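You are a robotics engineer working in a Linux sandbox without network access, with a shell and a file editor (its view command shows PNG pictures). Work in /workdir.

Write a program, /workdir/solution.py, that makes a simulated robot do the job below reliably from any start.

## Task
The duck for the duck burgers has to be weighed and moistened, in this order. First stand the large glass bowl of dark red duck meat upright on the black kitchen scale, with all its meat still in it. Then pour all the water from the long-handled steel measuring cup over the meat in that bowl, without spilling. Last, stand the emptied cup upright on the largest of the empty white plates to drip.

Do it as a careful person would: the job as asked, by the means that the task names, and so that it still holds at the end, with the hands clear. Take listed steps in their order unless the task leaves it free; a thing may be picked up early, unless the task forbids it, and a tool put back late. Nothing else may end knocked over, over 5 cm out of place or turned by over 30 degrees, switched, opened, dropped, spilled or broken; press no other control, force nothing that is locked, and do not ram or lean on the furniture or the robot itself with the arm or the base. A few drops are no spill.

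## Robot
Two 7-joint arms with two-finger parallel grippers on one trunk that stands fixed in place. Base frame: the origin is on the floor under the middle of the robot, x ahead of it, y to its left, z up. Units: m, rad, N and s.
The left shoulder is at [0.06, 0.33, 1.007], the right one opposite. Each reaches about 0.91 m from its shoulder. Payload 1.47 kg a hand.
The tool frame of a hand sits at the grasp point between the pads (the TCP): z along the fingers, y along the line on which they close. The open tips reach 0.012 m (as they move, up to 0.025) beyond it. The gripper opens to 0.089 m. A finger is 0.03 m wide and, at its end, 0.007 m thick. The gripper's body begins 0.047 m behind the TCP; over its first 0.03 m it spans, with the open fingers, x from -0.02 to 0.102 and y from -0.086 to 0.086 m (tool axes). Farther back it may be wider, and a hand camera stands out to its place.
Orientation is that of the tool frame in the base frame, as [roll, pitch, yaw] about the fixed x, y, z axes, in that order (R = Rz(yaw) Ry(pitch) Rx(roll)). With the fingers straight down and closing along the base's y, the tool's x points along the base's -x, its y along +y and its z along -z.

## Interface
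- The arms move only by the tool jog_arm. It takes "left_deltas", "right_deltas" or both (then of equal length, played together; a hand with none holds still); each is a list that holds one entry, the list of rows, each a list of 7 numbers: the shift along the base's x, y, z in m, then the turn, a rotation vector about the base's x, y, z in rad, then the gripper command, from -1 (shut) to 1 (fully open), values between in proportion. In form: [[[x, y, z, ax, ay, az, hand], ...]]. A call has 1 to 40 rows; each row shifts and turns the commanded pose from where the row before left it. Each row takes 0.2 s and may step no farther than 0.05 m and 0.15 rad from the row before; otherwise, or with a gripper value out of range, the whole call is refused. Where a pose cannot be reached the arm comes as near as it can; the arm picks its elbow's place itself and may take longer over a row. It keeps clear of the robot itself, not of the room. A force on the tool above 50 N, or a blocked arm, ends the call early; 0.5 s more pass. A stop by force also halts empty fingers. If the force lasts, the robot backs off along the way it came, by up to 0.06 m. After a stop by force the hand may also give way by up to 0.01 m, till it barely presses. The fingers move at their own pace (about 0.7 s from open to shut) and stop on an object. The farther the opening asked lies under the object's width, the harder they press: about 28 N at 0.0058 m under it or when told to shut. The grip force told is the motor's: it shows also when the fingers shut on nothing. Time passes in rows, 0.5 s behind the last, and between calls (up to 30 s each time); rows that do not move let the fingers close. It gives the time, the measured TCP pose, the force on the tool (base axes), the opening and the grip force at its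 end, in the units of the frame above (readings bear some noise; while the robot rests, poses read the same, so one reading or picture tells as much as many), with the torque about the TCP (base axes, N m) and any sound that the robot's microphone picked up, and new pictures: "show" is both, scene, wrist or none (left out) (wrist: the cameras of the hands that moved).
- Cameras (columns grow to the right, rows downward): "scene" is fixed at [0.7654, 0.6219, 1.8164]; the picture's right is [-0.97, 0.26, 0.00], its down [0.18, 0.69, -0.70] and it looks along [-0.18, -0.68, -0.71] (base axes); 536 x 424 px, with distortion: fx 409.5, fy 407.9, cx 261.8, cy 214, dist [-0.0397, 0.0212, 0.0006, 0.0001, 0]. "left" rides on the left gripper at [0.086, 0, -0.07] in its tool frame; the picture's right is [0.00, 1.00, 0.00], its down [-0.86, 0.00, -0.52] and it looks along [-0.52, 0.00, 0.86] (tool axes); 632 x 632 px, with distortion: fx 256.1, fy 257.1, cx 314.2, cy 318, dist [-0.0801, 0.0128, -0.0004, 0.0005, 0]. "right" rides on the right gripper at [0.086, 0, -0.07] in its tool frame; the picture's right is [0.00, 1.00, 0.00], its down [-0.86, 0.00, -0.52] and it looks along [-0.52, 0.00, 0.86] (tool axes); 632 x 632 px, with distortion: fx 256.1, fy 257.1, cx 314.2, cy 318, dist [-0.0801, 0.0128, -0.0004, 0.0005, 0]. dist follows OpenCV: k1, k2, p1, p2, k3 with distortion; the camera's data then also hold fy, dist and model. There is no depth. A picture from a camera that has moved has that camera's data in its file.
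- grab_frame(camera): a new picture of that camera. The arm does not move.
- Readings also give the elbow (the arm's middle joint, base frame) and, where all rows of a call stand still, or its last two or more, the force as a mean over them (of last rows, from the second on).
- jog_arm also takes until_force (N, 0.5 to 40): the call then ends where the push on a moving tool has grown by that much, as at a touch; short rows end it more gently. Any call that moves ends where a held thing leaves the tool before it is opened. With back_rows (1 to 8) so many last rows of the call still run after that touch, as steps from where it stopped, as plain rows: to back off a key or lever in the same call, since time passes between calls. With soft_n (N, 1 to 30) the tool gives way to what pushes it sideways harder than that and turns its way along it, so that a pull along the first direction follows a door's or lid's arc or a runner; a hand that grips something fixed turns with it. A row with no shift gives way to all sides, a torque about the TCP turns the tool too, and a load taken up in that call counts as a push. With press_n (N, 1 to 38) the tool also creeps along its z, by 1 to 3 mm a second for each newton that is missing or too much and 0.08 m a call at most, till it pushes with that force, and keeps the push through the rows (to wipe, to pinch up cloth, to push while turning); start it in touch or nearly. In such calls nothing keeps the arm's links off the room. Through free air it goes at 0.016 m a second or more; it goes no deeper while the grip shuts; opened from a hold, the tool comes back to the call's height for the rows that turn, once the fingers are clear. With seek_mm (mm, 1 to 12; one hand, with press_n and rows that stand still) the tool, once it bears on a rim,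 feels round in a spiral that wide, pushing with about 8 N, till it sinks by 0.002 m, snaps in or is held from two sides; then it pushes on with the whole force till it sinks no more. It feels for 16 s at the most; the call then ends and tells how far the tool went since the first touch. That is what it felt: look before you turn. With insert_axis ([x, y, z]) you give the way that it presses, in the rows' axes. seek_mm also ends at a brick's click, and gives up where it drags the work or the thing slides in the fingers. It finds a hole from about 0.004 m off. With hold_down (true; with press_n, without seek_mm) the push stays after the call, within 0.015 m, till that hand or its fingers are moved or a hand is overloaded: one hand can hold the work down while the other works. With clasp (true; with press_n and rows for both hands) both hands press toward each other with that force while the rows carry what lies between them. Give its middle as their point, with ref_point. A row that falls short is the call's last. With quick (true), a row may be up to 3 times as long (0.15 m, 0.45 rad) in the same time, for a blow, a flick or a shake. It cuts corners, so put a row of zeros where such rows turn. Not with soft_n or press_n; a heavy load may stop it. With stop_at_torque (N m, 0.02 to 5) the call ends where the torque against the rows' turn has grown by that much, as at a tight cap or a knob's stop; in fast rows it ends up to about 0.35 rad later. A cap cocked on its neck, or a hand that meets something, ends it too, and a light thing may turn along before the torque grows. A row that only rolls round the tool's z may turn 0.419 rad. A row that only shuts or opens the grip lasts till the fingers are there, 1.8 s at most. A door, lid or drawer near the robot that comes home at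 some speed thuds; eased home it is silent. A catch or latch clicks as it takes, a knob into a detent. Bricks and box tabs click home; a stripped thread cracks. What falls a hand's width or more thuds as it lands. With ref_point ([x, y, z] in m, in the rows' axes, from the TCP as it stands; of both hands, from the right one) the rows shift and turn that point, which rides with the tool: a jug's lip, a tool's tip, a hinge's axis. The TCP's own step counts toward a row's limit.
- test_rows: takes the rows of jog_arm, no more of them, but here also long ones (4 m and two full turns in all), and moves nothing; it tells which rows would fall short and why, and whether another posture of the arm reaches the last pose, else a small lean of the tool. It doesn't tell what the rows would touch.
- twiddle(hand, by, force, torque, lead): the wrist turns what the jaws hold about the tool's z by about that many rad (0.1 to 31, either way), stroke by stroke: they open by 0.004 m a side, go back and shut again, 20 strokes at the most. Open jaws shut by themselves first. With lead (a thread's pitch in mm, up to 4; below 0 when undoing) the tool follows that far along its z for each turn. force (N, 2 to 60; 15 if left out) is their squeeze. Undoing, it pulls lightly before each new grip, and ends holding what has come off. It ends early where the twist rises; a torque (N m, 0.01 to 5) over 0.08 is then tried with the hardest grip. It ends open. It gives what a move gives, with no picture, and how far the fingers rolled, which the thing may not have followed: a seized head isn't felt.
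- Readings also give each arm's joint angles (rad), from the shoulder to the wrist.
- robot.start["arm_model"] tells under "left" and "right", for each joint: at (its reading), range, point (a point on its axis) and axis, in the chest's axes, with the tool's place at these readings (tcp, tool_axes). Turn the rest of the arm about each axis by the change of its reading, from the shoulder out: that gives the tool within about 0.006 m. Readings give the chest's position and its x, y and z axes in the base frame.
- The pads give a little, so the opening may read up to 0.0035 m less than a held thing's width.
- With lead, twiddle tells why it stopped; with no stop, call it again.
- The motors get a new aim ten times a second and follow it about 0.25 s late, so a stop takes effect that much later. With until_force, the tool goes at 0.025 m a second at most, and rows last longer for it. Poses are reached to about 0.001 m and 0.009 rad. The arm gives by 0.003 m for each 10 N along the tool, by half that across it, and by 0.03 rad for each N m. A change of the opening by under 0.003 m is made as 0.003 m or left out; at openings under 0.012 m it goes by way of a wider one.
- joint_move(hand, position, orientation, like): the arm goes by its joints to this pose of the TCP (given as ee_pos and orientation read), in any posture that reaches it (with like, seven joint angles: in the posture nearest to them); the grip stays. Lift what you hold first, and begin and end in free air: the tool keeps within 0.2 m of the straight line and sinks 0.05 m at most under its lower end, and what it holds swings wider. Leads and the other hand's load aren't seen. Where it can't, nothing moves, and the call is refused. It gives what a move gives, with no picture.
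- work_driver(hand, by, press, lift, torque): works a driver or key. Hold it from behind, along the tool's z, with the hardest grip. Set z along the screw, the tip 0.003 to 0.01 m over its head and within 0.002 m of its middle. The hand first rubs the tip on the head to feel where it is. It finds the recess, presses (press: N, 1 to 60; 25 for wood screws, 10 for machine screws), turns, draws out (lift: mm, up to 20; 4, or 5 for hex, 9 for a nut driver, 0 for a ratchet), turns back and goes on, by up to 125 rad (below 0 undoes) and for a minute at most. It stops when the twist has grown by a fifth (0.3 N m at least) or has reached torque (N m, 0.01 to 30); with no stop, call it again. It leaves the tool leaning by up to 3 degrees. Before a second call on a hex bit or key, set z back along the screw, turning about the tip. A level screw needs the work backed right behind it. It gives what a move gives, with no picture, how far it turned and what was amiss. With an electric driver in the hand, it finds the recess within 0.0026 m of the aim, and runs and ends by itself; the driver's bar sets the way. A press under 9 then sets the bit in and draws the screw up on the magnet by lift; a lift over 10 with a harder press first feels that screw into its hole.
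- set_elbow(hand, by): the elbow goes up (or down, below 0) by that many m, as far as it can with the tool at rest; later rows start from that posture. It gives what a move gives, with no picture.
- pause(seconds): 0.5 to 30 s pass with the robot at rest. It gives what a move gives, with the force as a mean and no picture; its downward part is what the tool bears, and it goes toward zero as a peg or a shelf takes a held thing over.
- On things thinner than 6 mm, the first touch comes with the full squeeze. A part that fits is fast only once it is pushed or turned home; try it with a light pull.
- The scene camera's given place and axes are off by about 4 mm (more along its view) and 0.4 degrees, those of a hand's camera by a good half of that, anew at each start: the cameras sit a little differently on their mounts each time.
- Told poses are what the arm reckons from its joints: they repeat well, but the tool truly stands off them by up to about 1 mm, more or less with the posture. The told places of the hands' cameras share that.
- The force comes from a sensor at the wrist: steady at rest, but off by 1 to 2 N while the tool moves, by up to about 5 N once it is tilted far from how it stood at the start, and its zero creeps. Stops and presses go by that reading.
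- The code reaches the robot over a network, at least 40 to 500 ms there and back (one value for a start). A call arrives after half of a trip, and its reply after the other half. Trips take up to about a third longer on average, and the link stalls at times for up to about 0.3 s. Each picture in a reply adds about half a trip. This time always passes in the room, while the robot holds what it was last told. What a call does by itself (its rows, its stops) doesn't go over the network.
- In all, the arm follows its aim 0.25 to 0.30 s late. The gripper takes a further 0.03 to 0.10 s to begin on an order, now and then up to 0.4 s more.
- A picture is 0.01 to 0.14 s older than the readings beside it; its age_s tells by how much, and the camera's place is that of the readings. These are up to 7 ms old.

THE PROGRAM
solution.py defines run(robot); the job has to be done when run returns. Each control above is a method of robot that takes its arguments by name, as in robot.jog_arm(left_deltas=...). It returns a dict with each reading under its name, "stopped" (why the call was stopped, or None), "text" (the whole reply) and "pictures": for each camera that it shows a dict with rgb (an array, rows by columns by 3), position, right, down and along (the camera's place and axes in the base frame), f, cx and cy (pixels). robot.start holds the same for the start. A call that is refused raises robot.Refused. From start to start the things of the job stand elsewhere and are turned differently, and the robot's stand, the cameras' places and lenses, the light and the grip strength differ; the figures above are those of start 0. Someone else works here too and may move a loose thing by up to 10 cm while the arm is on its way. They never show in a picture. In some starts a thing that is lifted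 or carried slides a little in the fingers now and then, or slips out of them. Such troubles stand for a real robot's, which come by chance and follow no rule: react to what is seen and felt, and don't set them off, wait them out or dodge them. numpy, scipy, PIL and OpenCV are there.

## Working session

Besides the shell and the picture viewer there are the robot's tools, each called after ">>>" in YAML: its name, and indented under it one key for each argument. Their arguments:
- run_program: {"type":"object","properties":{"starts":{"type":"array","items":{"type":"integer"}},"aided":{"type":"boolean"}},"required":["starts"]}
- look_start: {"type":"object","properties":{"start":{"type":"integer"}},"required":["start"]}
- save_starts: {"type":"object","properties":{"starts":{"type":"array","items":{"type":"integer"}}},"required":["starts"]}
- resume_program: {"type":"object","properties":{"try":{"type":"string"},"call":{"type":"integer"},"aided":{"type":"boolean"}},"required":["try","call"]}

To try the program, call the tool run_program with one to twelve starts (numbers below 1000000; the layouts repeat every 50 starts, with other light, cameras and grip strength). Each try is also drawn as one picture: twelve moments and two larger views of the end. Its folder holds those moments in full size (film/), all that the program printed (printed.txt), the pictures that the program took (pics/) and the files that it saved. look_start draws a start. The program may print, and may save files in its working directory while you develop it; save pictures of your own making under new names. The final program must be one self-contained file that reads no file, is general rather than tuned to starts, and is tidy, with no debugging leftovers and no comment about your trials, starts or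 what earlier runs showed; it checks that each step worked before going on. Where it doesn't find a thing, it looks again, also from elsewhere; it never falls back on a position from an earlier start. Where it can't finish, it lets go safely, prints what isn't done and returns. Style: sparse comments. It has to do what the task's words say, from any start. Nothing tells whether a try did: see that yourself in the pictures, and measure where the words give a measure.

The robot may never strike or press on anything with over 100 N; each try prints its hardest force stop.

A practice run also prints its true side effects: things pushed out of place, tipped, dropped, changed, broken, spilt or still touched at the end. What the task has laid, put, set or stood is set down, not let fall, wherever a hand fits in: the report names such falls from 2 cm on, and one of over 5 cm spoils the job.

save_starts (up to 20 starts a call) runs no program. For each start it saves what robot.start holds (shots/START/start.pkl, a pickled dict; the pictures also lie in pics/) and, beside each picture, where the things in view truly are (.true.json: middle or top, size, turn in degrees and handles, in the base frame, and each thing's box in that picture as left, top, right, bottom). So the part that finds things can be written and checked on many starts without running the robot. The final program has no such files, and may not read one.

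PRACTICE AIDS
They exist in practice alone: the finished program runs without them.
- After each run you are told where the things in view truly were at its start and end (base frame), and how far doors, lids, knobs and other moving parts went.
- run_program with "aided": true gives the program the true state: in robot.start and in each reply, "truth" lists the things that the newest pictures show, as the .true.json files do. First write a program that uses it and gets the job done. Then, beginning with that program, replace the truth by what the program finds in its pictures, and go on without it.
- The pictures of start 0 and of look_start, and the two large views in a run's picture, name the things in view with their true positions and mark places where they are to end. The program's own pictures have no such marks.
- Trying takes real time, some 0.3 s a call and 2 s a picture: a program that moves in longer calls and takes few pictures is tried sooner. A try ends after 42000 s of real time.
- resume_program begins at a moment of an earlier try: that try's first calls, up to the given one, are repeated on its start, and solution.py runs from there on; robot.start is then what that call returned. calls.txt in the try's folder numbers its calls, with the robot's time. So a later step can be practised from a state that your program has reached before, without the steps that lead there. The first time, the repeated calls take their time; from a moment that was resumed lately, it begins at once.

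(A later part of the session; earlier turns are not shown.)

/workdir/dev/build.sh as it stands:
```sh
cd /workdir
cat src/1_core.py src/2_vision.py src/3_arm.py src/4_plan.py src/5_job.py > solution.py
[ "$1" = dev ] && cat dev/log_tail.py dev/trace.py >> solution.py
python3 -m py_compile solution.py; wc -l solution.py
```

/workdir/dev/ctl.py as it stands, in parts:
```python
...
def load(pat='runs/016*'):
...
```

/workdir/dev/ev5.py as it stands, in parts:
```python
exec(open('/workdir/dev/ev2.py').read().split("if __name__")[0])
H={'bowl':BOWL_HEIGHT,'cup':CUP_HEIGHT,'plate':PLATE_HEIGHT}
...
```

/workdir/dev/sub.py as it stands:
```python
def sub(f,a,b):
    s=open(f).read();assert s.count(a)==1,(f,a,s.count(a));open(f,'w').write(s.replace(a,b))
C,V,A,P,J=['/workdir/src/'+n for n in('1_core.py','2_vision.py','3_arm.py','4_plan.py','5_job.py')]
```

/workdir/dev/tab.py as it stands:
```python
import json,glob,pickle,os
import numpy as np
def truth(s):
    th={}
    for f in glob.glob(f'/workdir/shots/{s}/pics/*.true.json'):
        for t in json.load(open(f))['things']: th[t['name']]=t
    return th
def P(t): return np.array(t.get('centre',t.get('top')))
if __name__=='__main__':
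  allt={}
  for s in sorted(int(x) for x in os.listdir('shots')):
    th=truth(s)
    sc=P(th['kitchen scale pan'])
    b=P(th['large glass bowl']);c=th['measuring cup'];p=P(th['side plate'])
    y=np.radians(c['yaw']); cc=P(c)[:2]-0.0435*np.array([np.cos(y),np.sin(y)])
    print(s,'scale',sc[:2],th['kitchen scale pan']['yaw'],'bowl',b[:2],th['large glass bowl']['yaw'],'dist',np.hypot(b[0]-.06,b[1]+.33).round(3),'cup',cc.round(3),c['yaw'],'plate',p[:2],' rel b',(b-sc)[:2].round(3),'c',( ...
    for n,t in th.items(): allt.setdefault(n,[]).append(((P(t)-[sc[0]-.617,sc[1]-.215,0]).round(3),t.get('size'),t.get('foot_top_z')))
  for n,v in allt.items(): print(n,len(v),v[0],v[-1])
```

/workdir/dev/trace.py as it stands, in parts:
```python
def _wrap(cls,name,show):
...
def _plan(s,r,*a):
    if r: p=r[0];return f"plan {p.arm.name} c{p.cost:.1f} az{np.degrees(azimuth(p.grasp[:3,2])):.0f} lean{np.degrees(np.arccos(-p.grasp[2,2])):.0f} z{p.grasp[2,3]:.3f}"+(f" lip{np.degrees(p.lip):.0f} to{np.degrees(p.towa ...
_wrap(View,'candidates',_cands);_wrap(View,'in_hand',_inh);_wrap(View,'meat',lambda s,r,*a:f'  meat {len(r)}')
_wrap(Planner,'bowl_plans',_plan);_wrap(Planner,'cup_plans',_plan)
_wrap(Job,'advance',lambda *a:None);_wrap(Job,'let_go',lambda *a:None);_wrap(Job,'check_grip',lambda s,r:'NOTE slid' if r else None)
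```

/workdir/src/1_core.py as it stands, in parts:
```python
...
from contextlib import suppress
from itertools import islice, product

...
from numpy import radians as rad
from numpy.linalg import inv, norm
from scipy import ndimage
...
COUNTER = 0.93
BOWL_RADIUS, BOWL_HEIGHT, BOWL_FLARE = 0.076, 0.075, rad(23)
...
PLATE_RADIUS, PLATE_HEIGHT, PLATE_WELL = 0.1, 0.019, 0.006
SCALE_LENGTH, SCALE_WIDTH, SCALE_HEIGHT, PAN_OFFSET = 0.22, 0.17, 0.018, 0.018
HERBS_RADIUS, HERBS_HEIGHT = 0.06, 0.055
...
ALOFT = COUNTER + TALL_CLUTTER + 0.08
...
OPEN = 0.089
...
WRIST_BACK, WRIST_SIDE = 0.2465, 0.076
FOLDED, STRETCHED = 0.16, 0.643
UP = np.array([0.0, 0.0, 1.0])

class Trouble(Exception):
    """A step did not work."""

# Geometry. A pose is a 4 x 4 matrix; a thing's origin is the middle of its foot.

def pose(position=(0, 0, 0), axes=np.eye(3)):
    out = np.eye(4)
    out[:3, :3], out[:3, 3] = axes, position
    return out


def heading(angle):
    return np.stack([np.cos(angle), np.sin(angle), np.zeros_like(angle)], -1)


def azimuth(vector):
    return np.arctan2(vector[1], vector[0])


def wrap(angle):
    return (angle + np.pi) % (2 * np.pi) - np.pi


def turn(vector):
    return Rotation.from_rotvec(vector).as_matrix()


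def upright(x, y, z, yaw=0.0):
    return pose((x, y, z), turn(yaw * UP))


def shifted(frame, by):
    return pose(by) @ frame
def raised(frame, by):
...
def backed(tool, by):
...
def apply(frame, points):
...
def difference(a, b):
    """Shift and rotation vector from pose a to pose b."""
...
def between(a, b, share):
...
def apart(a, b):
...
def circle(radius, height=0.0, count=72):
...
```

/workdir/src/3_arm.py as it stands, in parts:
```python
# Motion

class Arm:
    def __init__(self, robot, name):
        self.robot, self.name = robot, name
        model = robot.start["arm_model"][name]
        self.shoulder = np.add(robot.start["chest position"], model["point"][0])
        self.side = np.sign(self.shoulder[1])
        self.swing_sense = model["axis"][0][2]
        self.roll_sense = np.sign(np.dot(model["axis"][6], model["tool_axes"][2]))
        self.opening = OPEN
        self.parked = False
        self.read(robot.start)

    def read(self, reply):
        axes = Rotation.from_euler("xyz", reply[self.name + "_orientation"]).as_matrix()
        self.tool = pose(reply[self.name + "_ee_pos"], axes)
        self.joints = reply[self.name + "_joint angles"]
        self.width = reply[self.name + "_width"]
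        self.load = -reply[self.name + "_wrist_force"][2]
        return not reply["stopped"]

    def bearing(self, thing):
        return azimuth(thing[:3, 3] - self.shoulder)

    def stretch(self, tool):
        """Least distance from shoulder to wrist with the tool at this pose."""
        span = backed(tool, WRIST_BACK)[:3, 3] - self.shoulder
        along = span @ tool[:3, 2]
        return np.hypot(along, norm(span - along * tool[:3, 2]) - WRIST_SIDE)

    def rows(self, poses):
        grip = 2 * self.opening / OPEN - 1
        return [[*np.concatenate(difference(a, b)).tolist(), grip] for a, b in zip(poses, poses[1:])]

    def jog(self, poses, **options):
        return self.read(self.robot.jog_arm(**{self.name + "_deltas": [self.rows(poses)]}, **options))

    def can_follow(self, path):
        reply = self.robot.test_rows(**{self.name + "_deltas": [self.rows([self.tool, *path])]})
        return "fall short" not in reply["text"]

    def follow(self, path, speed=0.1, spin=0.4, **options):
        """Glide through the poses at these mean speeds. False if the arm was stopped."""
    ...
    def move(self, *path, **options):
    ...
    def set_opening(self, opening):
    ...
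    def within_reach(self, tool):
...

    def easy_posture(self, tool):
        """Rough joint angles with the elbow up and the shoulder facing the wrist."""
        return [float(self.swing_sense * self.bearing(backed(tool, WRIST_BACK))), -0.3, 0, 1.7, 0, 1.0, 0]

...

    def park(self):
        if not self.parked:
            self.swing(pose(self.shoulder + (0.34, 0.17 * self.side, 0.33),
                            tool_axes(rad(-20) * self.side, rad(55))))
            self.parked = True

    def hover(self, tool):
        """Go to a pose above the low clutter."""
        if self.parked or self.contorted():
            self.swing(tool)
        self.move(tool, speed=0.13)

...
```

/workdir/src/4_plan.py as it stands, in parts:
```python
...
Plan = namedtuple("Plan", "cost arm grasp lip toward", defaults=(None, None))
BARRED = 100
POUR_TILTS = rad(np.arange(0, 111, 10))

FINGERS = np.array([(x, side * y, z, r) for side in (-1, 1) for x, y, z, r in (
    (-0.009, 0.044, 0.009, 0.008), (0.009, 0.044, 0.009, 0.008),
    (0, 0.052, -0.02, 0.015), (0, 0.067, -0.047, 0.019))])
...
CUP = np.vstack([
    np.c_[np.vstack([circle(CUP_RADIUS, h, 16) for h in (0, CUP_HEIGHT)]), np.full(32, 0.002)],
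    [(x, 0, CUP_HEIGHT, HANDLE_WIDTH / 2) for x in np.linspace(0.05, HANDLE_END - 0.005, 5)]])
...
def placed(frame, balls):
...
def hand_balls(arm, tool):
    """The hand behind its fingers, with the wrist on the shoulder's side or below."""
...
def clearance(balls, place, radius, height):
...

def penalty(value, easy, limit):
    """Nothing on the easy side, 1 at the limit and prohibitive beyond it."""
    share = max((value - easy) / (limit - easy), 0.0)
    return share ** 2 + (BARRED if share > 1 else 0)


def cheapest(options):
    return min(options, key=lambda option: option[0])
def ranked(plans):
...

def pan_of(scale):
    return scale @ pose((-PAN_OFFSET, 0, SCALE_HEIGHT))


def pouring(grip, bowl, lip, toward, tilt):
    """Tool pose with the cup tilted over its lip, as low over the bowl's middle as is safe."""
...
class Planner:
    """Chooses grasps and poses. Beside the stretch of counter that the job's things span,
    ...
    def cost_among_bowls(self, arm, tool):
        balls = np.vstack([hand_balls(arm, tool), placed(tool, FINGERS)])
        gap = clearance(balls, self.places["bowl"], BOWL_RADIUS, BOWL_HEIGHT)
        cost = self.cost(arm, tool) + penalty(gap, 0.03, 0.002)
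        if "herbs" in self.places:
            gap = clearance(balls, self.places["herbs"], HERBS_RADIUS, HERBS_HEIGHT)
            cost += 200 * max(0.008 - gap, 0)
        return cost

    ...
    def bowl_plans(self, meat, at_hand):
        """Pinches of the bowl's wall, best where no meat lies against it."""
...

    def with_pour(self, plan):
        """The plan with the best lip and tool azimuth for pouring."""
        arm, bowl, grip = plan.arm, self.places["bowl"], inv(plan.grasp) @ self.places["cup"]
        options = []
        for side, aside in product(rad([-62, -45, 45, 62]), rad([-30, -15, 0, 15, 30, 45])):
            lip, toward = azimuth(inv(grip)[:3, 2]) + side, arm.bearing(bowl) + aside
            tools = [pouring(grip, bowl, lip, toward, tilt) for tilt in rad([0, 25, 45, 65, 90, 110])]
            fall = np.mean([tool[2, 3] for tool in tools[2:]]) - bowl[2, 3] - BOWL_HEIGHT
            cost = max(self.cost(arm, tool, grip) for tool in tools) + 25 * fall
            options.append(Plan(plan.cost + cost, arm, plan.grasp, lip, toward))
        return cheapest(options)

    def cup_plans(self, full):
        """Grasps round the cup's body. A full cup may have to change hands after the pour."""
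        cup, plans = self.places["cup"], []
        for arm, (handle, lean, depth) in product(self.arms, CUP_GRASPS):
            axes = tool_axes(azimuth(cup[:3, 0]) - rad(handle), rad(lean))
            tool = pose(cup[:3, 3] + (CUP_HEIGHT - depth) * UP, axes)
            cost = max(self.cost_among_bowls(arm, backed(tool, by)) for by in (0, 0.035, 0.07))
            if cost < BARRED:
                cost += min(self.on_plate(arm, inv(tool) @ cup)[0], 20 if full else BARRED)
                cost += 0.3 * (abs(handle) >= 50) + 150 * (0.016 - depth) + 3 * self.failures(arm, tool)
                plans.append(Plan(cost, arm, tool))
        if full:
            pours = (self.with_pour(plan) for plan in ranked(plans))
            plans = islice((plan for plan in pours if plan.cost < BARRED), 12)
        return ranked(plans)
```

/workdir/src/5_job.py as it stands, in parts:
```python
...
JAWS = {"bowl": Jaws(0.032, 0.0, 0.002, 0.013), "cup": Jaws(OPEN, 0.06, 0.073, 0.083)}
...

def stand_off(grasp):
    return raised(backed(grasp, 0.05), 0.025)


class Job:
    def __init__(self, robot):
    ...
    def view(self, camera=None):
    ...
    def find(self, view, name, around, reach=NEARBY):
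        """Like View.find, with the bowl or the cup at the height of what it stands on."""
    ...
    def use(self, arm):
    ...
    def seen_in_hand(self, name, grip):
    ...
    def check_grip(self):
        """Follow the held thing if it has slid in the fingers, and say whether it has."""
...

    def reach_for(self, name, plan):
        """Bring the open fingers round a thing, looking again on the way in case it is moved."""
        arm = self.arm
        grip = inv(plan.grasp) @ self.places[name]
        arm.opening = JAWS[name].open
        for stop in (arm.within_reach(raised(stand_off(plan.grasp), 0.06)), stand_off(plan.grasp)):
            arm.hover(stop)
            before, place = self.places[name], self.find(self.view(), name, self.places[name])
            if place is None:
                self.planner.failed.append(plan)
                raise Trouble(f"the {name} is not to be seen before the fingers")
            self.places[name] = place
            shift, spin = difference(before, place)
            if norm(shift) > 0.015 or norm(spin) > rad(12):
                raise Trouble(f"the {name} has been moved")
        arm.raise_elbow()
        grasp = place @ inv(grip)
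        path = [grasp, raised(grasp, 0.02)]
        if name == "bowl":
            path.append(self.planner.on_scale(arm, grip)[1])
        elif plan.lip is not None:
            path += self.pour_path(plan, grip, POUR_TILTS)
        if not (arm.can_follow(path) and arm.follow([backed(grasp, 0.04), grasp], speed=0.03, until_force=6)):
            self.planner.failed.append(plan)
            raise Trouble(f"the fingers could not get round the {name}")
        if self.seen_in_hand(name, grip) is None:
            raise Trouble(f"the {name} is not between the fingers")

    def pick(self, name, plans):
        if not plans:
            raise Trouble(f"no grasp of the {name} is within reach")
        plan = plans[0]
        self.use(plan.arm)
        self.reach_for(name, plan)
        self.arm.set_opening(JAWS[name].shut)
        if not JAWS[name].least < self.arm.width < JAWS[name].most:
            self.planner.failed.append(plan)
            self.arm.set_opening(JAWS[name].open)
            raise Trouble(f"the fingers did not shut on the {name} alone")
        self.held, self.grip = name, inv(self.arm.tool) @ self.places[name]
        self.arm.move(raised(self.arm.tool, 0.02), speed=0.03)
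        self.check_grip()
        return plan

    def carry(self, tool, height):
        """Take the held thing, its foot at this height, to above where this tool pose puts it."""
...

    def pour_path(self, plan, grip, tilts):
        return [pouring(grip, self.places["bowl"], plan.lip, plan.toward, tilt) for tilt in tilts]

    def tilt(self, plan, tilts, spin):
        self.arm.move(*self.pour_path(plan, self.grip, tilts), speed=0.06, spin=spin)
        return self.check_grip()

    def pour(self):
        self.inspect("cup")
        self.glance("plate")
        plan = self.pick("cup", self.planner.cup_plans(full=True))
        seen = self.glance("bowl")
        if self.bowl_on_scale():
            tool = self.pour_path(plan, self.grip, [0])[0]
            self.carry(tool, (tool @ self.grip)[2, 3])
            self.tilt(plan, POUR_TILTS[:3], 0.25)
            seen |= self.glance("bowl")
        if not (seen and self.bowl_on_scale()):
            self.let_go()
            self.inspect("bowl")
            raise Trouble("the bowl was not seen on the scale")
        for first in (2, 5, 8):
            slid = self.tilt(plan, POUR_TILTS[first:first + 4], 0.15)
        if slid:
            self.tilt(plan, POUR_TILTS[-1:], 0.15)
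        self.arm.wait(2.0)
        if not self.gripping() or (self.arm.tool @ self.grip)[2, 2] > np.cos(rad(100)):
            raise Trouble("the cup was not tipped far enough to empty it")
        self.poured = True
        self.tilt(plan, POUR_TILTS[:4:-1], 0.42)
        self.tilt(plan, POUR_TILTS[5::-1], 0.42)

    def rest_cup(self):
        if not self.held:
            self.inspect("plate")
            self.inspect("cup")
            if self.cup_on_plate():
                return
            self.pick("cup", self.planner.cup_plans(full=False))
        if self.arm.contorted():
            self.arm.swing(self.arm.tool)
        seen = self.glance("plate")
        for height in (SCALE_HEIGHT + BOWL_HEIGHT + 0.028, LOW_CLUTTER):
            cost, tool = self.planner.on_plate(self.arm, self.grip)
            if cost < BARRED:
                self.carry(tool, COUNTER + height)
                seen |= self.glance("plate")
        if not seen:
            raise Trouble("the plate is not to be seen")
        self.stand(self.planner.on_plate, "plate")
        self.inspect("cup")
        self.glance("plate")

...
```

```bash
cd /workdir && python3 - <<'E'
import sys;sys.path.insert(0,'/workdir/dev')
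from sub import *
def cut(f,a,b,new):
    s=open(f).read();i=s.index(a);j=s.index(b,i) if b else len(s);open(f,'w').write(s[:i]+new+s[j:])
cut(A,'# Motion','    def read(self','''# Motion

class Kinematics:
    """An arm's joints. On a jogged path they take the least motion that does it, which can lead
    into their limits or drop the elbow, so paths are played through here first."""

    def __init__(self, model, chest):
        self.zero, self.limits = np.array(model["at"]), np.array(model["range"])
        self.points, self.axes = np.add(model["point"], chest), np.array(model["axis"])
        self.tool = pose(np.add(model["tcp"], chest), np.transpose(model["tool_axes"]))

    def forward(self, joints):
        """The tool's pose, and a point and the direction of each joint's axis."""
        frame, points, axes = np.eye(4), [], []
        turns = turn(self.axes * (joints - self.zero)[:, None])
        for point, axis, turned in zip(self.points, self.axes, turns):
            points.append(apply(frame, point))
            axes.append(frame[:3, :3] @ axis)
            frame = frame @ pose(point - turned @ point, turned)
        return frame @ self.tool, np.array(points), np.array(axes)

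    def easy_posture(self, tool):
        """Rough joint angles with the elbow up and the shoulder facing the wrist."""
        facing = azimuth(backed(tool, WRIST_BACK)[:3, 3] - self.points[0])
        return np.array([self.axes[0, 2] * facing, -0.3, 0, 1.7, 0, 1.0, 0])

    def strain(self, joints, path):
        """Cost of a path from these joint angles on."""
        (tool, points, axes), postures, elbows = self.forward(joints), [joints], []
        for goal in path:
            shift, spin = difference(tool, goal)
            for left in range(int(max(norm(shift) / 0.012, norm(spin) / 0.06)) + 1, 0, -1):
                jacobian = np.c_[np.cross(axes, tool[:3, 3] - points), axes].T
                joints = joints + pinv(jacobian) @ np.concatenate(difference(tool, goal)) / left
                tool, points, axes = self.forward(joints)
                postures.append(joints)
                elbows.append(points[3, 2])
        margin = np.min([postures - self.limits[:, 0], self.limits[:, 1] - postures], axis=(0, 1))
        return (penalty(margin[::2].min(), 0.7, 0.1) + penalty(margin[1::2].min(), 0.3, 0.05)
                + penalty(min(elbows) - COUNTER, 0.2, 0.13)
                + penalty(abs(np.diff(postures, axis=0)).max(), 0.12, 0.5))


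class Arm:
    def __init__(self, robot, name):
        self.robot, self.name = robot, name
        self.model = Kinematics(robot.start["arm_model"][name], robot.start["chest position"])
        self.shoulder = self.model.points[0]
        self.side = np.sign(self.shoulder[1])
        self.opening = OPEN
        self.parked = False
        self.read(robot.start)

''')
sub(A,'self.joints = reply[self.name + "_joint angles"]','self.joints = np.array(reply[self.name + "_joint angles"])')
sub(A,'''    def can_follow(self, path):
''','''    def strain(self, path, afresh=False):
        """Cost of a path from here, or afresh from an easy posture above its first pose."""
        if afresh:
            return self.model.strain(self.model.easy_posture(path[0]), [self.above(path[0]), *path])
        return self.model.strain(self.joints, path)

    def can_follow(self, path):
''')
cut(A,'    def easy_posture(self, tool):\n        """Rough joint angles with the elbow up and the shoulder facing the wrist."""\n        return [','    def park(self','''    def above(self, tool):
        return self.within_reach(raised(tool, max(ALOFT - tool[2, 3], 0)))

    def contorted(self):
        off = abs(self.joints - self.model.easy_posture(self.tool))
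        return off[0] > 0.7 or off[4] > 1.7

    def unwind(self):
        """Roll the empty hand to the middle of its range."""
        self.rise(ALOFT)
        axis = self.model.forward(self.joints)[2][6]
        self.move(pose(self.tool[:3, 3], turn(-self.joints[6] * axis) @ self.tool[:3, :3]), spin=0.45)

    def swing(self, tool):
        """Go up and over to high above a pose, and take the easiest posture on offer there."""
        self.rise(ALOFT)
        self.parked = False
        tool = self.above(tool)
        if self.strain([tool]) < SLIGHT and self.can_follow([tool]):
            self.move(tool, speed=0.15)
        with suppress(self.robot.Refused):
            self.read(self.robot.joint_move(
                hand=self.name, position=tool[:3, 3].tolist(), like=self.model.easy_posture(tool).tolist(),
                orientation=Rotation.from_matrix(tool[:3, :3]).as_euler("xyz").tolist()))
        if norm(difference(self.tool, tool)[0]) > 0.02:
            raise Trouble(f"the {self.name} arm could not swing over")

''')
sub(A,'if self.parked or self.contorted():','if self.parked or self.contorted() or self.strain([tool]) > SLIGHT:')
sub(C,'import inv, norm','import inv, norm, pinv')
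sub(C,'import islice, product','import islice, product, takewhile')
sub(C,'UP = np.array','SLIGHT, BARRED = 0.5, 100\nUP = np.array')
pen='''def penalty(value, easy, limit):
    """Nothing on the easy side, 1 at the limit and prohibitive beyond it."""
    share = max((value - easy) / (limit - easy), 0.0)
    return share ** 2 + (BARRED if share > 1 else 0)


'''
sub(P,pen,'');sub(P,'BARRED = 100\n','')
sub(C,'# Geometry.',pen+'# Geometry.')
so='''def stand_off(grasp):
    return raised(backed(grasp, 0.05), 0.025)


'''
sub(J,so,'');sub(P,'def pan_of',so+'def pan_of')
cut(P,'    def with_pour','    def cup_plans','''    def pours(self, plan):
        """The plan with each lip and tool azimuth that will do for pouring."""
        arm, grip, plans = plan.arm, inv(plan.grasp) @ self.places["cup"], []
        for side, aside in product(rad([-62, -45, 45, 62]), rad([-30, -15, 0, 15, 30, 45])):
            pour = plan._replace(lip=azimuth(inv(grip)[:3, 2]) + side,
                                 toward=arm.bearing(self.places["bowl"]) + aside)
            tools = self.pour_path(pour, grip, rad([0, 25, 45, 65, 90, 110]))
            fall = np.mean([tool[2, 3] for tool in tools[2:]]) - self.places["bowl"][2, 3] - BOWL_HEIGHT
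            cost = max(self.cost(arm, tool, grip) for tool in tools) + 25 * fall
            plans.append(pour._replace(cost=plan.cost + cost))
        return ranked(plans)

    def pour_path(self, plan, grip, tilts):
        return [pouring(grip, self.places["bowl"], plan.lip, plan.toward, tilt) for tilt in tilts]

    def to_bowl(self, plan, tool, grip):
        """A full cup's way: close over the counter till something is near, then up and over the bowl."""
        def room(step):
            balls = np.vstack([hand_balls(plan.arm, step), placed(step, FINGERS), placed(step @ grip, CUP)])
            return np.array([clearance(balls, self.places[name], *BULK[name])
                             for name in BULK if name in self.places])

        goal = self.pour_path(plan, grip, [0])[0]
        rise, needed = goal[2, 3] - tool[2, 3], np.minimum(room(tool) - 0.001, 0.03)
        steps = (between(tool, raised(goal, -rise), share) for share in np.linspace(0, 1, 20))
        *_, beside = takewhile(lambda step: all(room(step) > needed), steps)
        return [beside, raised(beside, rise), goal]

''')
sub(P,'''            pours = (self.with_pour(plan) for plan in ranked(plans))
            plans = islice((plan for plan in pours if plan.cost < BARRED), 12)
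        return ranked(plans)
''','''            plans = sum(islice(filter(None, map(self.pours, ranked(plans))), 12), [])
        return ranked(plans)

    def route(self, name, plan):
        """The tool's way from before the grasp to where the thing is wanted."""
        arm, grip = plan.arm, inv(plan.grasp) @ self.places[name]
        way = [stand_off(plan.grasp), plan.grasp, raised(plan.grasp, LIFT)]
        if plan.lip is not None:
            return way + self.to_bowl(plan, way[-1], grip) + self.pour_path(plan, grip, POUR_TILTS)
        goal = (self.on_scale if name == "bowl" else self.on_plate)(arm, grip)[1]
        return way + [arm.within_reach(raised(tool, 0.08)) for tool in (plan.grasp, goal)] + [goal]

    def choose(self, name, plans, afresh):
        """The best of the ranked plans once the strain on the joints is counted, or None."""
        best = None
        for plan in plans[:60]:
            bound = best.cost if best else BARRED
            if plan.cost < bound:
                cost = plan.cost + 2 * plan.arm.strain(self.route(name, plan), afresh)
                best = plan._replace(cost=cost) if cost < bound else best
        return best
''')
sub(P,'POUR_TILTS = ','''LIFT = 0.02
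BULK = {"bowl": (BOWL_RADIUS, BOWL_HEIGHT), "herbs": (HERBS_RADIUS, HERBS_HEIGHT),
        "plate": (PLATE_RADIUS, PLATE_HEIGHT), "scale": (SCALE_LENGTH / 2, SCALE_HEIGHT)}
POUR_TILTS = ''')
sub(P,'self.places["bowl"], BOWL_RADIUS, BOWL_HEIGHT)','self.places["bowl"], *BULK["bowl"])')
sub(P,'self.places["herbs"], HERBS_RADIUS, HERBS_HEIGHT)','self.places["herbs"], *BULK["herbs"])')
cut(J,'    def reach_for','        self.arm.set_opening(JAWS[name].shut)','''    def look_again(self, name, plan):
        before, place = self.places[name], self.find(self.view(), name, self.places[name])
        if place is None:
            self.planner.failed.append(plan)
            raise Trouble(f"the {name} is not to be seen before the fingers")
        self.places[name] = place
        shift, spin = difference(before, place)
        if norm(shift) > 0.015 or norm(spin) > rad(12):
            raise Trouble(f"the {name} has been moved")

    def reach_for(self, name, plan):
        """Bring the open fingers round a thing, looking on the way, and give the plan as it now stands."""
        arm, planner = self.arm, self.planner
        grip = inv(plan.grasp) @ self.places[name]
        arm.opening = JAWS[name].open
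        arm.hover(arm.within_reach(raised(stand_off(plan.grasp), 0.06)))
        self.look_again(name, plan)
        arm.move(stand_off(self.places[name] @ inv(grip)))
        self.look_again(name, plan)
        grasp = self.places[name] @ inv(grip)
        plan = plan._replace(grasp=grasp)
        final = planner.choose(name, [plan] if plan.lip is None else planner.pours(plan), afresh=False)
        if not (final and arm.can_follow(planner.route(name, final))
                and arm.follow([backed(grasp, 0.04), grasp], speed=0.03, until_force=6)):
            planner.failed.append(plan)
            raise Trouble(f"the {name} could not be taken this way")
        if self.seen_in_hand(name, grip) is None:
            raise Trouble(f"the {name} is not between the fingers")
        return final

    def pick(self, name, plans):
        plan = self.planner.choose(name, plans, afresh=True)
        if plan is None:
            raise Trouble(f"no grasp of the {name} is within reach")
        self.use(plan.arm)
        plan = self.reach_for(name, plan)
''')
sub(J,'self.arm.move(raised(self.arm.tool, 0.02), speed=0.03)','self.arm.move(raised(self.arm.tool, LIFT), speed=0.03)')
cut(J,'    def pour_path','    def tilt','')
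sub(J,'self.arm.move(*self.pour_path(','self.arm.move(*self.planner.pour_path(')
sub(J,'''            tool = self.pour_path(plan, self.grip, [0])[0]
            self.carry(tool, (tool @ self.grip)[2, 3])
''','''            for tool in self.planner.to_bowl(plan, self.arm.tool, self.grip):
                self.arm.move(tool, speed=0.07)
            self.check_grip()
''')
sub(J,'''        if self.arm.contorted():
            self.arm.swing(self.arm.tool)
''','')
sub(J,'''            if cost < BARRED:
                self.carry(''','''            if cost < BARRED:
                if self.arm.strain([raised(tool, height), tool]) > 2 * SLIGHT:
                    self.arm.swing(tool)
                self.carry(''')
sub('dev/trace.py',"    if r: p=r[0];return","    if r: p=r;return")
sub('dev/trace.py',"_wrap(Planner,'bowl_plans',_plan);_wrap(Planner,'cup_plans',_plan)","_wrap(Planner,'choose',_plan)")
E
sh dev/build.sh dev
cat > dev/plantest.py <<'E'
import sys,time,pickle;sys.path.insert(0,'/workdir/dev')
for f in('1_core','3_arm','4_plan'): exec(open(f'/workdir/src/{f}.py').read())
from tab import truth,P
from multiprocessing import Pool
class Rb: pass
def one(s):
    rb=Rb();rb.start=pickle.load(open(f'/workdir/shots/{s}/start.pkl','rb'));th=truth(s)
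    arms=[Arm(rb,'right'),Arm(rb,'left')]
    b=th['large glass bowl'];bowl=upright(*P(b)[:2],COUNTER);pan=upright(*P(th['kitchen scale pan']))
    c=th['measuring cup'];y=rad(c['yaw']);cup=upright(*(P(c)-.0435*heading(y))[:2],COUNTER,y);plate=upright(*P(th['side plate'])[:2],COUNTER)
    e=circle(1,0,30)*[.034,.018,0];meat=apply(upright(*P(b),rad(b['yaw'])),np.vstack([e+[0,k*.034,0] for k in(-1,0,1)]))[:,:2]
    pl=Planner(arms,dict(bowl=bowl,cup=cup,plate=plate,scale=shifted(pan,[.018,0,-.018]),herbs=shifted(pan,[.018,-.465,-.018])))
    t=time.time();ps=pl.bowl_plans(meat,arms[0]);p=pl.choose('bowl',ps,True)
    o=f"{s} bowl {ps[0].cost:.1f}>{p.cost:.1f}{p.arm.name[0]} {time.time()-t:.1f}s | "
    pl.places['bowl']=pan
    t=time.time();ps=pl.cup_plans(True);p=pl.choose('cup',ps,True)
    if p is None: return o+'NONE'
    az=azimuth(p.grasp[:3,2]);r=pl.route('cup',p)
    o+=f"{ps[0].cost:.1f}(+{2*ps[0].arm.strain(pl.route('cup',ps[0]),True):.1f})>{p.cost:.1f}({2*p.arm.strain(r,True):.1f}){p.arm.name[0]} phi{np.degrees(wrap(y-az)):.0f} th{np.degrees(np.arccos(-p.grasp[2,2])):.0f} d{(.982-p.grasp[2,3])*1000:.0f} lip{np.degrees(wrap(p.lip+y-az)):.0f} as{np.degrees(p.toward-p.arm.bearing(pan)):.0f} low{apart(r[2],r[3]):.2f} {time.time()-t:.0f}s"
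    return o
if __name__=='__main__':
    for o in Pool(4).map(one,range(50)): print(o)
E
nproc; OMP_NUM_THREADS=1 python3 dev/plantest.py
```

```text
1159 solution.py
2
0 bowl 0.8>0.8r 0.4s | 2.6(+235.4)>2.7(0.0)r phi18 th50 d16 lip-45 as15 low0.01 3s
1 bowl 0.4>0.4r 0.6s | 2.3(+0.0)>2.3(0.0)l phi18 th44 d16 lip-45 as30 low0.03 3s
2 bowl 0.8>0.8r 0.7s | 2.1(+212.4)>2.3(0.0)r phi0 th44 d16 lip-62 as0 low0.06 4s
3 bowl 0.8>0.8r 0.5s | 2.9(+235.2)>3.1(0.0)l phi148 th43 d14 lip45 as0 low0.02 3s
4 bowl 0.5>0.5r 0.7s | 2.8(+0.5)>3.0(0.1)l phi0 th44 d16 lip-62 as45 low0.05 4s
5 bowl 0.4>0.4r 0.5s | 2.3(+0.0)>2.3(0.0)r phi-148 th43 d14 lip45 as0 low0.07 3s
6 bowl 0.8>0.8r 0.5s | 2.2(+232.4)>2.6(0.0)l phi0 th50 d16 lip-62 as45 low0.04 4s
7 bowl 0.8>0.8r 0.5s | 2.7(+202.3)>2.7(0.0)r phi18 th50 d16 lip-45 as15 low0.04 2s
8 bowl 1.3>1.3r 0.4s | 4.0(+0.0)>4.0(0.0)l phi-35 th44 d16 lip45 as0 low0.00 2s
9 bowl 0.8>0.8r 0.5s | 3.0(+0.0)>3.0(0.0)r phi164 th43 d14 lip-62 as0 low0.04 4s
10 bowl 0.7>0.7r 0.5s | 2.1(+0.0)>2.1(0.0)r phi0 th44 d16 lip-62 as0 low0.01 2s
11 bowl 1.3>1.3r 0.4s | 2.4(+232.1)>2.6(0.0)l phi148 th43 d14 lip45 as0 low0.06 2s
12 bowl 0.8>0.8r 0.4s | 2.8(+232.7)>3.0(0.0)l phi148 th43 d14 lip45 as0 low0.06 3s
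13 bowl 0.8>0.8r 0.4s | 2.9(+233.2)>3.1(0.0)l phi148 th43 d14 lip45 as0 low0.10 3s
14 bowl 1.4>1.4r 0.4s | 2.7(+233.1)>2.9(0.0)l phi164 th43 d14 lip45 as0 low0.01 3s
15 bowl 0.8>0.8r 0.4s | 3.4(+0.0)>3.4(0.0)r phi-164 th43 d14 lip-62 as0 low0.02 3s
16 bowl 0.9>0.9r 0.4s | 4.2(+0.0)>4.2(0.0)r phi-148 th47 d8 lip62 as-15 low0.00 2s
17 bowl 0.8>0.8r 0.4s | 2.4(+419.3)>2.5(0.0)r phi0 th50 d16 lip-62 as-15 low0.06 3s
18 bowl 0.7>0.7r 0.4s | 2.4(+230.0)>2.6(0.0)r phi-148 th43 d14 lip-45 as15 low0.08 3s
19 bowl 0.7>0.7r 0.4s | 3.7(+202.8)>3.8(0.0)r phi-148 th43 d14 lip45 as0 low0.00 2s
20 bowl 0.8>0.8r 0.4s | 3.2(+232.8)>3.4(0.1)l phi164 th43 d14 lip45 as0 low0.03 3s
21 bowl 1.2>1.2r 0.3s | 3.2(+231.7)>3.7(0.0)l phi-148 th43 d14 lip-45 as45 low0.13 2s
22 bowl 0.7>0.7r 0.3s | 3.6(+0.1)>3.7(0.1)r phi-148 th43 d14 lip45 as-15 low0.00 2s
23 bowl 0.7>0.7r 0.5s | 2.5(+0.7)>2.6(0.0)r phi-148 th43 d14 lip-45 as15 low0.08 2s
24 bowl 0.8>0.8r 0.4s | 2.3(+1.9)>2.4(0.1)r phi0 th50 d16 lip62 as-30 low0.13 3s
25 bowl 0.4>0.4r 0.5s | 2.6(+203.9)>2.8(0.0)l phi164 th43 d14 lip-45 as45 low0.13 3s
26 bowl 0.7>0.7r 0.5s | 2.4(+0.0)>2.4(0.0)r phi-18 th50 d16 lip45 as-30 low0.07 3s
27 bowl 0.5>0.5r 0.6s | 2.6(+0.0)>2.6(0.0)l phi0 th44 d16 lip-62 as45 low0.00 3s
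28 bowl 0.8>0.8r 0.3s | 2.5(+0.0)>2.5(0.0)l phi-35 th44 d16 lip45 as0 low0.01 2s
29 bowl 0.8>0.8r 0.3s | 2.7(+232.0)>3.0(0.1)l phi-148 th43 d14 lip45 as0 low0.07 2s
30 bowl 0.7>0.7r 0.5s | 3.8(+0.7)>3.9(0.0)r phi-148 th43 d14 lip-45 as15 low0.00 2s
31 bowl 1.3>1.3r 0.4s | 2.7(+232.3)>3.0(0.1)l phi-148 th43 d14 lip45 as0 low0.05 3s
32 bowl 0.7>0.7r 0.5s | 2.5(+0.2)>2.5(0.0)r phi180 th43 d14 lip45 as-15 low0.02 3s
33 bowl 1.2>1.2r 0.4s | 2.6(+0.3)>2.9(0.2)l phi-148 th39 d14 lip45 as0 low0.09 4s
34 bowl 0.8>0.8r 0.5s | 2.3(+229.7)>2.4(0.1)l phi-18 th50 d16 lip45 as0 low0.00 3s
35 bowl 0.7>0.7r 0.5s | 3.2(+232.0)>3.7(0.0)l phi164 th43 d14 lip-45 as45 low0.08 4s
36 bowl 0.9>0.9r 0.4s | 2.2(+229.8)>2.2(0.0)l phi18 th50 d16 lip-45 as30 low0.14 3s
37 bowl 1.6>1.6r 0.4s | 2.0(+0.1)>2.0(0.0)l phi-18 th44 d16 lip45 as0 low0.00 3s
38 bowl 0.8>0.8r 0.3s | 2.6(+207.6)>2.7(0.0)r phi18 th50 d16 lip-45 as15 low0.00 3s
39 bowl 0.4>0.4r 0.6s | 2.3(+0.5)>2.3(0.0)r phi148 th43 d14 lip-45 as0 low0.00 3s
40 bowl 0.8>0.8r 0.4s | 2.2(+232.3)>2.4(0.0)r phi0 th44 d16 lip-62 as0 low0.00 3s
41 bowl 0.9>0.9r 0.4s | 4.0(+234.0)>4.2(0.0)l phi-164 th43 d14 lip45 as0 low0.00 4s
42 bowl 0.9>0.9r 0.5s | 1.9(+407.2)>2.0(0.0)l phi-35 th50 d16 lip45 as0 low0.03 3s
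43 bowl 0.7>0.7r 0.4s | 2.5(+1.6)>2.7(0.1)r phi18 th44 d16 lip-45 as0 low0.06 2s
44 bowl 1.3>1.3r 0.4s | 2.9(+233.3)>3.0(0.0)l phi-35 th44 d16 lip45 as0 low0.01 2s
45 bowl 0.9>0.9r 0.4s | 2.2(+230.5)>2.2(0.0)l phi18 th50 d16 lip-45 as30 low0.08 3s
46 bowl 0.4>0.4r 0.6s | 2.1(+233.0)>2.3(0.0)r phi0 th44 d16 lip-62 as0 low0.05 3s
47 bowl 0.4>0.4r 0.6s | 2.6(+204.7)>2.7(0.0)l phi164 th43 d14 lip-45 as45 low0.10 2s
48 bowl 1.5>1.5r 0.3s | 2.5(+0.1)>2.6(0.0)r phi164 th43 d14 lip45 as-15 low0.07 2s
49 bowl 0.8>0.8r 0.3s | 3.1(+0.0)>3.1(0.0)l phi-50 th44 d16 lip45 as0 low0.01 1s
```

```bash
cd /workdir && wc -l src/*.py && cat src/1_core.py src/3_arm.py
```

```text
  120 src/1_core.py
  209 src/2_vision.py
  179 src/3_arm.py
  213 src/4_plan.py
  362 src/5_job.py
 1083 total
"""Weigh the duck, moisten it from the measuring cup and stand the cup on the plate."""
from collections import namedtuple
from contextlib import suppress
from itertools import islice, product, takewhile

import cv2
import numpy as np
from numpy import radians as rad
from numpy.linalg import inv, norm, pinv
from scipy import ndimage
from scipy.spatial.transform import Rotation

COUNTER = 0.93
BOWL_RADIUS, BOWL_HEIGHT, BOWL_FLARE = 0.076, 0.075, rad(23)
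CUP_RADIUS, CUP_HEIGHT, HANDLE_END, HANDLE_WIDTH = 0.0393, 0.052, 0.126, 0.016
PLATE_RADIUS, PLATE_HEIGHT, PLATE_WELL = 0.1, 0.019, 0.006
SCALE_LENGTH, SCALE_WIDTH, SCALE_HEIGHT, PAN_OFFSET = 0.22, 0.17, 0.018, 0.018
HERBS_RADIUS, HERBS_HEIGHT = 0.06, 0.055
LOW_CLUTTER, TALL_CLUTTER = 0.06, 0.22
ALOFT = COUNTER + TALL_CLUTTER + 0.08
NEARBY = 0.14

OPEN = 0.089
CAMERA = np.array([0.086, 0.0, -0.07])
WRIST_BACK, WRIST_SIDE = 0.2465, 0.076
FOLDED, STRETCHED = 0.16, 0.643
SLIGHT, BARRED = 0.5, 100
UP = np.array([0.0, 0.0, 1.0])


class Trouble(Exception):
    """A step did not work."""


def penalty(value, easy, limit):
    """Nothing on the easy side, 1 at the limit and prohibitive beyond it."""
    share = max((value - easy) / (limit - easy), 0.0)
    return share ** 2 + (BARRED if share > 1 else 0)


# Geometry. A pose is a 4 x 4 matrix; a thing's origin is the middle of its foot.

def pose(position=(0, 0, 0), axes=np.eye(3)):
    out = np.eye(4)
    out[:3, :3], out[:3, 3] = axes, position
    return out


def heading(angle):
    return np.stack([np.cos(angle), np.sin(angle), np.zeros_like(angle)], -1)


def azimuth(vector):
    return np.arctan2(vector[1], vector[0])


def wrap(angle):
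    return (angle + np.pi) % (2 * np.pi) - np.pi


def turn(vector):
    return Rotation.from_rotvec(vector).as_matrix()


def upright(x, y, z, yaw=0.0):
    return pose((x, y, z), turn(yaw * UP))


def shifted(frame, by):
    return pose(by) @ frame


def raised(frame, by):
    return shifted(frame, by * UP)


def backed(tool, by):
    return tool @ pose((0, 0, -by))


def twisted(twists):
    """Poses for rows of shift and rotation vector."""
    out = np.tile(np.eye(4), (len(twists), 1, 1))
    out[:, :3, :3], out[:, :3, 3] = turn(twists[:, 3:]), twists[:, :3]
    return out


def apply(frame, points):
    return np.asarray(points) @ frame[:3, :3].T + frame[:3, 3]


def difference(a, b):
    """Shift and rotation vector from pose a to pose b."""
    return b[:3, 3] - a[:3, 3], Rotation.from_matrix(b[:3, :3] @ a[:3, :3].T).as_rotvec()


def between(a, b, share):
    shift, spin = difference(a, b)
    return pose(a[:3, 3] + share * shift, turn(share * spin) @ a[:3, :3])


def apart(a, b):
    return norm(a[:2, 3] - b[:2, 3])


def grid(*axes):
    return np.stack(np.meshgrid(*axes, indexing="ij"), -1).reshape(-1, len(axes))


def circle(radius, height=0.0, count=72):
    return radius * heading(np.linspace(0, 2 * np.pi, count, endpoint=False)) + height * UP


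def tool_axes(toward, lean):
    """Fingers leaning from straight down toward an azimuth, the camera on top."""
    z = heading(toward) * np.sin(lean) - UP * np.cos(lean)
    x = heading(toward) * np.cos(lean) + UP * np.sin(lean)
    return np.column_stack([x, np.cross(z, x), z])


# Motion

class Kinematics:
    """An arm's joints. On a jogged path they take the least motion that does it, which can lead
    into their limits or drop the elbow, so paths are played through here first."""

    def __init__(self, model, chest):
        self.zero, self.limits = np.array(model["at"]), np.array(model["range"])
        self.points, self.axes = np.add(model["point"], chest), np.array(model["axis"])
        self.tool = pose(np.add(model["tcp"], chest), np.transpose(model["tool_axes"]))

    def forward(self, joints):
        """The tool's pose, and a point and the direction of each joint's axis."""
        frame, points, axes = np.eye(4), [], []
        turns = turn(self.axes * (joints - self.zero)[:, None])
        for point, axis, turned in zip(self.points, self.axes, turns):
            points.append(apply(frame, point))
            axes.append(frame[:3, :3] @ axis)
            frame = frame @ pose(point - turned @ point, turned)
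        return frame @ self.tool, np.array(points), np.array(axes)

    def easy_posture(self, tool):
        """Rough joint angles with the elbow up and the shoulder facing the wrist."""
        facing = azimuth(backed(tool, WRIST_BACK)[:3, 3] - self.points[0])
        return np.array([self.axes[0, 2] * facing, -0.3, 0, 1.7, 0, 1.0, 0])

    def strain(self, joints, path):
        """Cost of a path from these joint angles on."""
        (tool, points, axes), postures, elbows = self.forward(joints), [joints], []
        for goal in path:
            shift, spin = difference(tool, goal)
            for left in range(int(max(norm(shift) / 0.012, norm(spin) / 0.06)) + 1, 0, -1):
                jacobian = np.c_[np.cross(axes, tool[:3, 3] - points), axes].T
                joints = joints + pinv(jacobian) @ np.concatenate(difference(tool, goal)) / left
                tool, points, axes = self.forward(joints)
                postures.append(joints)
                elbows.append(points[3, 2])
        margin = np.min([postures - self.limits[:, 0], self.limits[:, 1] - postures], axis=(0, 1))
        return (penalty(margin[::2].min(), 0.7, 0.1) + penalty(margin[1::2].min(), 0.3, 0.05)
                + penalty(min(elbows) - COUNTER, 0.2, 0.13)
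                + penalty(abs(np.diff(postures, axis=0)).max(), 0.12, 0.5))


class Arm:
    def __init__(self, robot, name):
        self.robot, self.name = robot, name
        self.model = Kinematics(robot.start["arm_model"][name], robot.start["chest position"])
        self.shoulder = self.model.points[0]
        self.side = np.sign(self.shoulder[1])
        self.opening = OPEN
        self.parked = False
        self.read(robot.start)

    def read(self, reply):
        axes = Rotation.from_euler("xyz", reply[self.name + "_orientation"]).as_matrix()
        self.tool = pose(reply[self.name + "_ee_pos"], axes)
        self.joints = np.array(reply[self.name + "_joint angles"])
        self.width = reply[self.name + "_width"]
        self.load = -reply[self.name + "_wrist_force"][2]
        return not reply["stopped"]

    def bearing(self, thing):
        return azimuth(thing[:3, 3] - self.shoulder)

    def stretch(self, tool):
        """Least distance from shoulder to wrist with the tool at this pose."""
        span = backed(tool, WRIST_BACK)[:3, 3] - self.shoulder
        along = span @ tool[:3, 2]
        return np.hypot(along, norm(span - along * tool[:3, 2]) - WRIST_SIDE)

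    def rows(self, poses):
        grip = 2 * self.opening / OPEN - 1
        return [[*np.concatenate(difference(a, b)).tolist(), grip] for a, b in zip(poses, poses[1:])]

    def jog(self, poses, **options):
        return self.read(self.robot.jog_arm(**{self.name + "_deltas": [self.rows(poses)]}, **options))

    def strain(self, path, afresh=False):
        """Cost of a path from here, or afresh from an easy posture above its first pose."""
        if afresh:
            return self.model.strain(self.model.easy_posture(path[0]), [self.above(path[0]), *path])
        return self.model.strain(self.joints, path)

    def can_follow(self, path):
        reply = self.robot.test_rows(**{self.name + "_deltas": [self.rows([self.tool, *path])]})
        return "fall short" not in reply["text"]

    def follow(self, path, speed=0.1, spin=0.4, **options):
        """Glide through the poses at these mean speeds. False if the arm was stopped."""
        self.parked = False
        path = [self.tool, *path]
        steps = [difference(a, b) for a, b in zip(path, path[1:])]
        times = np.cumsum([0] + [max(norm(s) / speed, norm(t) / spin, 1e-3) for s, t in steps])
        calls = int(np.ceil(times[-1] / 7.6))
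        count = max(2, int(np.ceil(times[-1] / calls / 0.2)))
        ease = (1 - np.cos(np.pi * np.arange(1, count + 1) / count)) / 2
        for call in range(calls):
            places = np.interp((call + ease) / calls * times[-1], times, np.arange(len(path)))
            places = np.minimum(places, len(path) - 1 - 1e-9)
            poses = [between(path[int(i)], path[int(i) + 1], i % 1) for i in places]
            if not self.jog([self.tool, *poses, poses[-1]], **options):
                return False
            shift, twist = difference(self.tool, poses[-1])
            if norm(shift) > 0.012 or norm(twist) > 0.09:
                raise Trouble(f"the {self.name} arm fell short of its aim")
        return True

    def move(self, *path, **options):
        if not self.follow(path, **options):
            raise Trouble(f"the {self.name} arm was stopped on its way")

    def set_opening(self, opening):
        self.opening = opening
        self.jog([self.tool] * 4)

    def wait(self, seconds):
        self.read(self.robot.pause(seconds=seconds))

    def raise_elbow(self):
        self.read(self.robot.set_elbow(hand=self.name, by=0.15))

    def rise(self, height, speed=0.1):
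        """Go up to this height, drawing in as far as the reach demands."""
        if self.tool[2, 3] < height - 0.005:
            self.move(self.within_reach(raised(self.tool, height - self.tool[2, 3])), speed=speed)

    def within_reach(self, tool):
        for _ in range(80):
            if self.stretch(tool) <= STRETCHED - 0.02:
                break
            tool = shifted(tool, -0.005 * heading(self.bearing(backed(tool, WRIST_BACK))))
        return tool

    def above(self, tool):
        return self.within_reach(raised(tool, max(ALOFT - tool[2, 3], 0)))

    def contorted(self):
        off = abs(self.joints - self.model.easy_posture(self.tool))
        return off[0] > 0.7 or off[4] > 1.7

    def unwind(self):
        """Roll the empty hand to the middle of its range."""
        self.rise(ALOFT)
        axis = self.model.forward(self.joints)[2][6]
        self.move(pose(self.tool[:3, 3], turn(-self.joints[6] * axis) @ self.tool[:3, :3]), spin=0.45)

    def swing(self, tool):
        """Go up and over to high above a pose, and take the easiest posture on offer there."""
        self.rise(ALOFT)
        self.parked = False
        tool = self.above(tool)
        if self.strain([tool]) < SLIGHT and self.can_follow([tool]):
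            self.move(tool, speed=0.15)
        with suppress(self.robot.Refused):
            self.read(self.robot.joint_move(
                hand=self.name, position=tool[:3, 3].tolist(), like=self.model.easy_posture(tool).tolist(),
                orientation=Rotation.from_matrix(tool[:3, :3]).as_euler("xyz").tolist()))
        if norm(difference(self.tool, tool)[0]) > 0.02:
            raise Trouble(f"the {self.name} arm could not swing over")

    def park(self):
        if not self.parked:
            self.swing(pose(self.shoulder + (0.34, 0.17 * self.side, 0.33),
                            tool_axes(rad(-20) * self.side, rad(55))))
            self.parked = True

    def hover(self, tool):
        """Go to a pose above the low clutter."""
        if self.parked or self.contorted() or self.strain([tool]) > SLIGHT:
            self.swing(tool)
        self.move(tool, speed=0.13)

    def viewpoint(self, thing, height):
        toward = self.bearing(thing)
        axes = tool_axes(toward, rad(50))
        camera = thing[:3, 3] + height * UP - 0.32 * height * heading(toward)
        return self.within_reach(pose(camera - axes @ CAMERA, axes))
```

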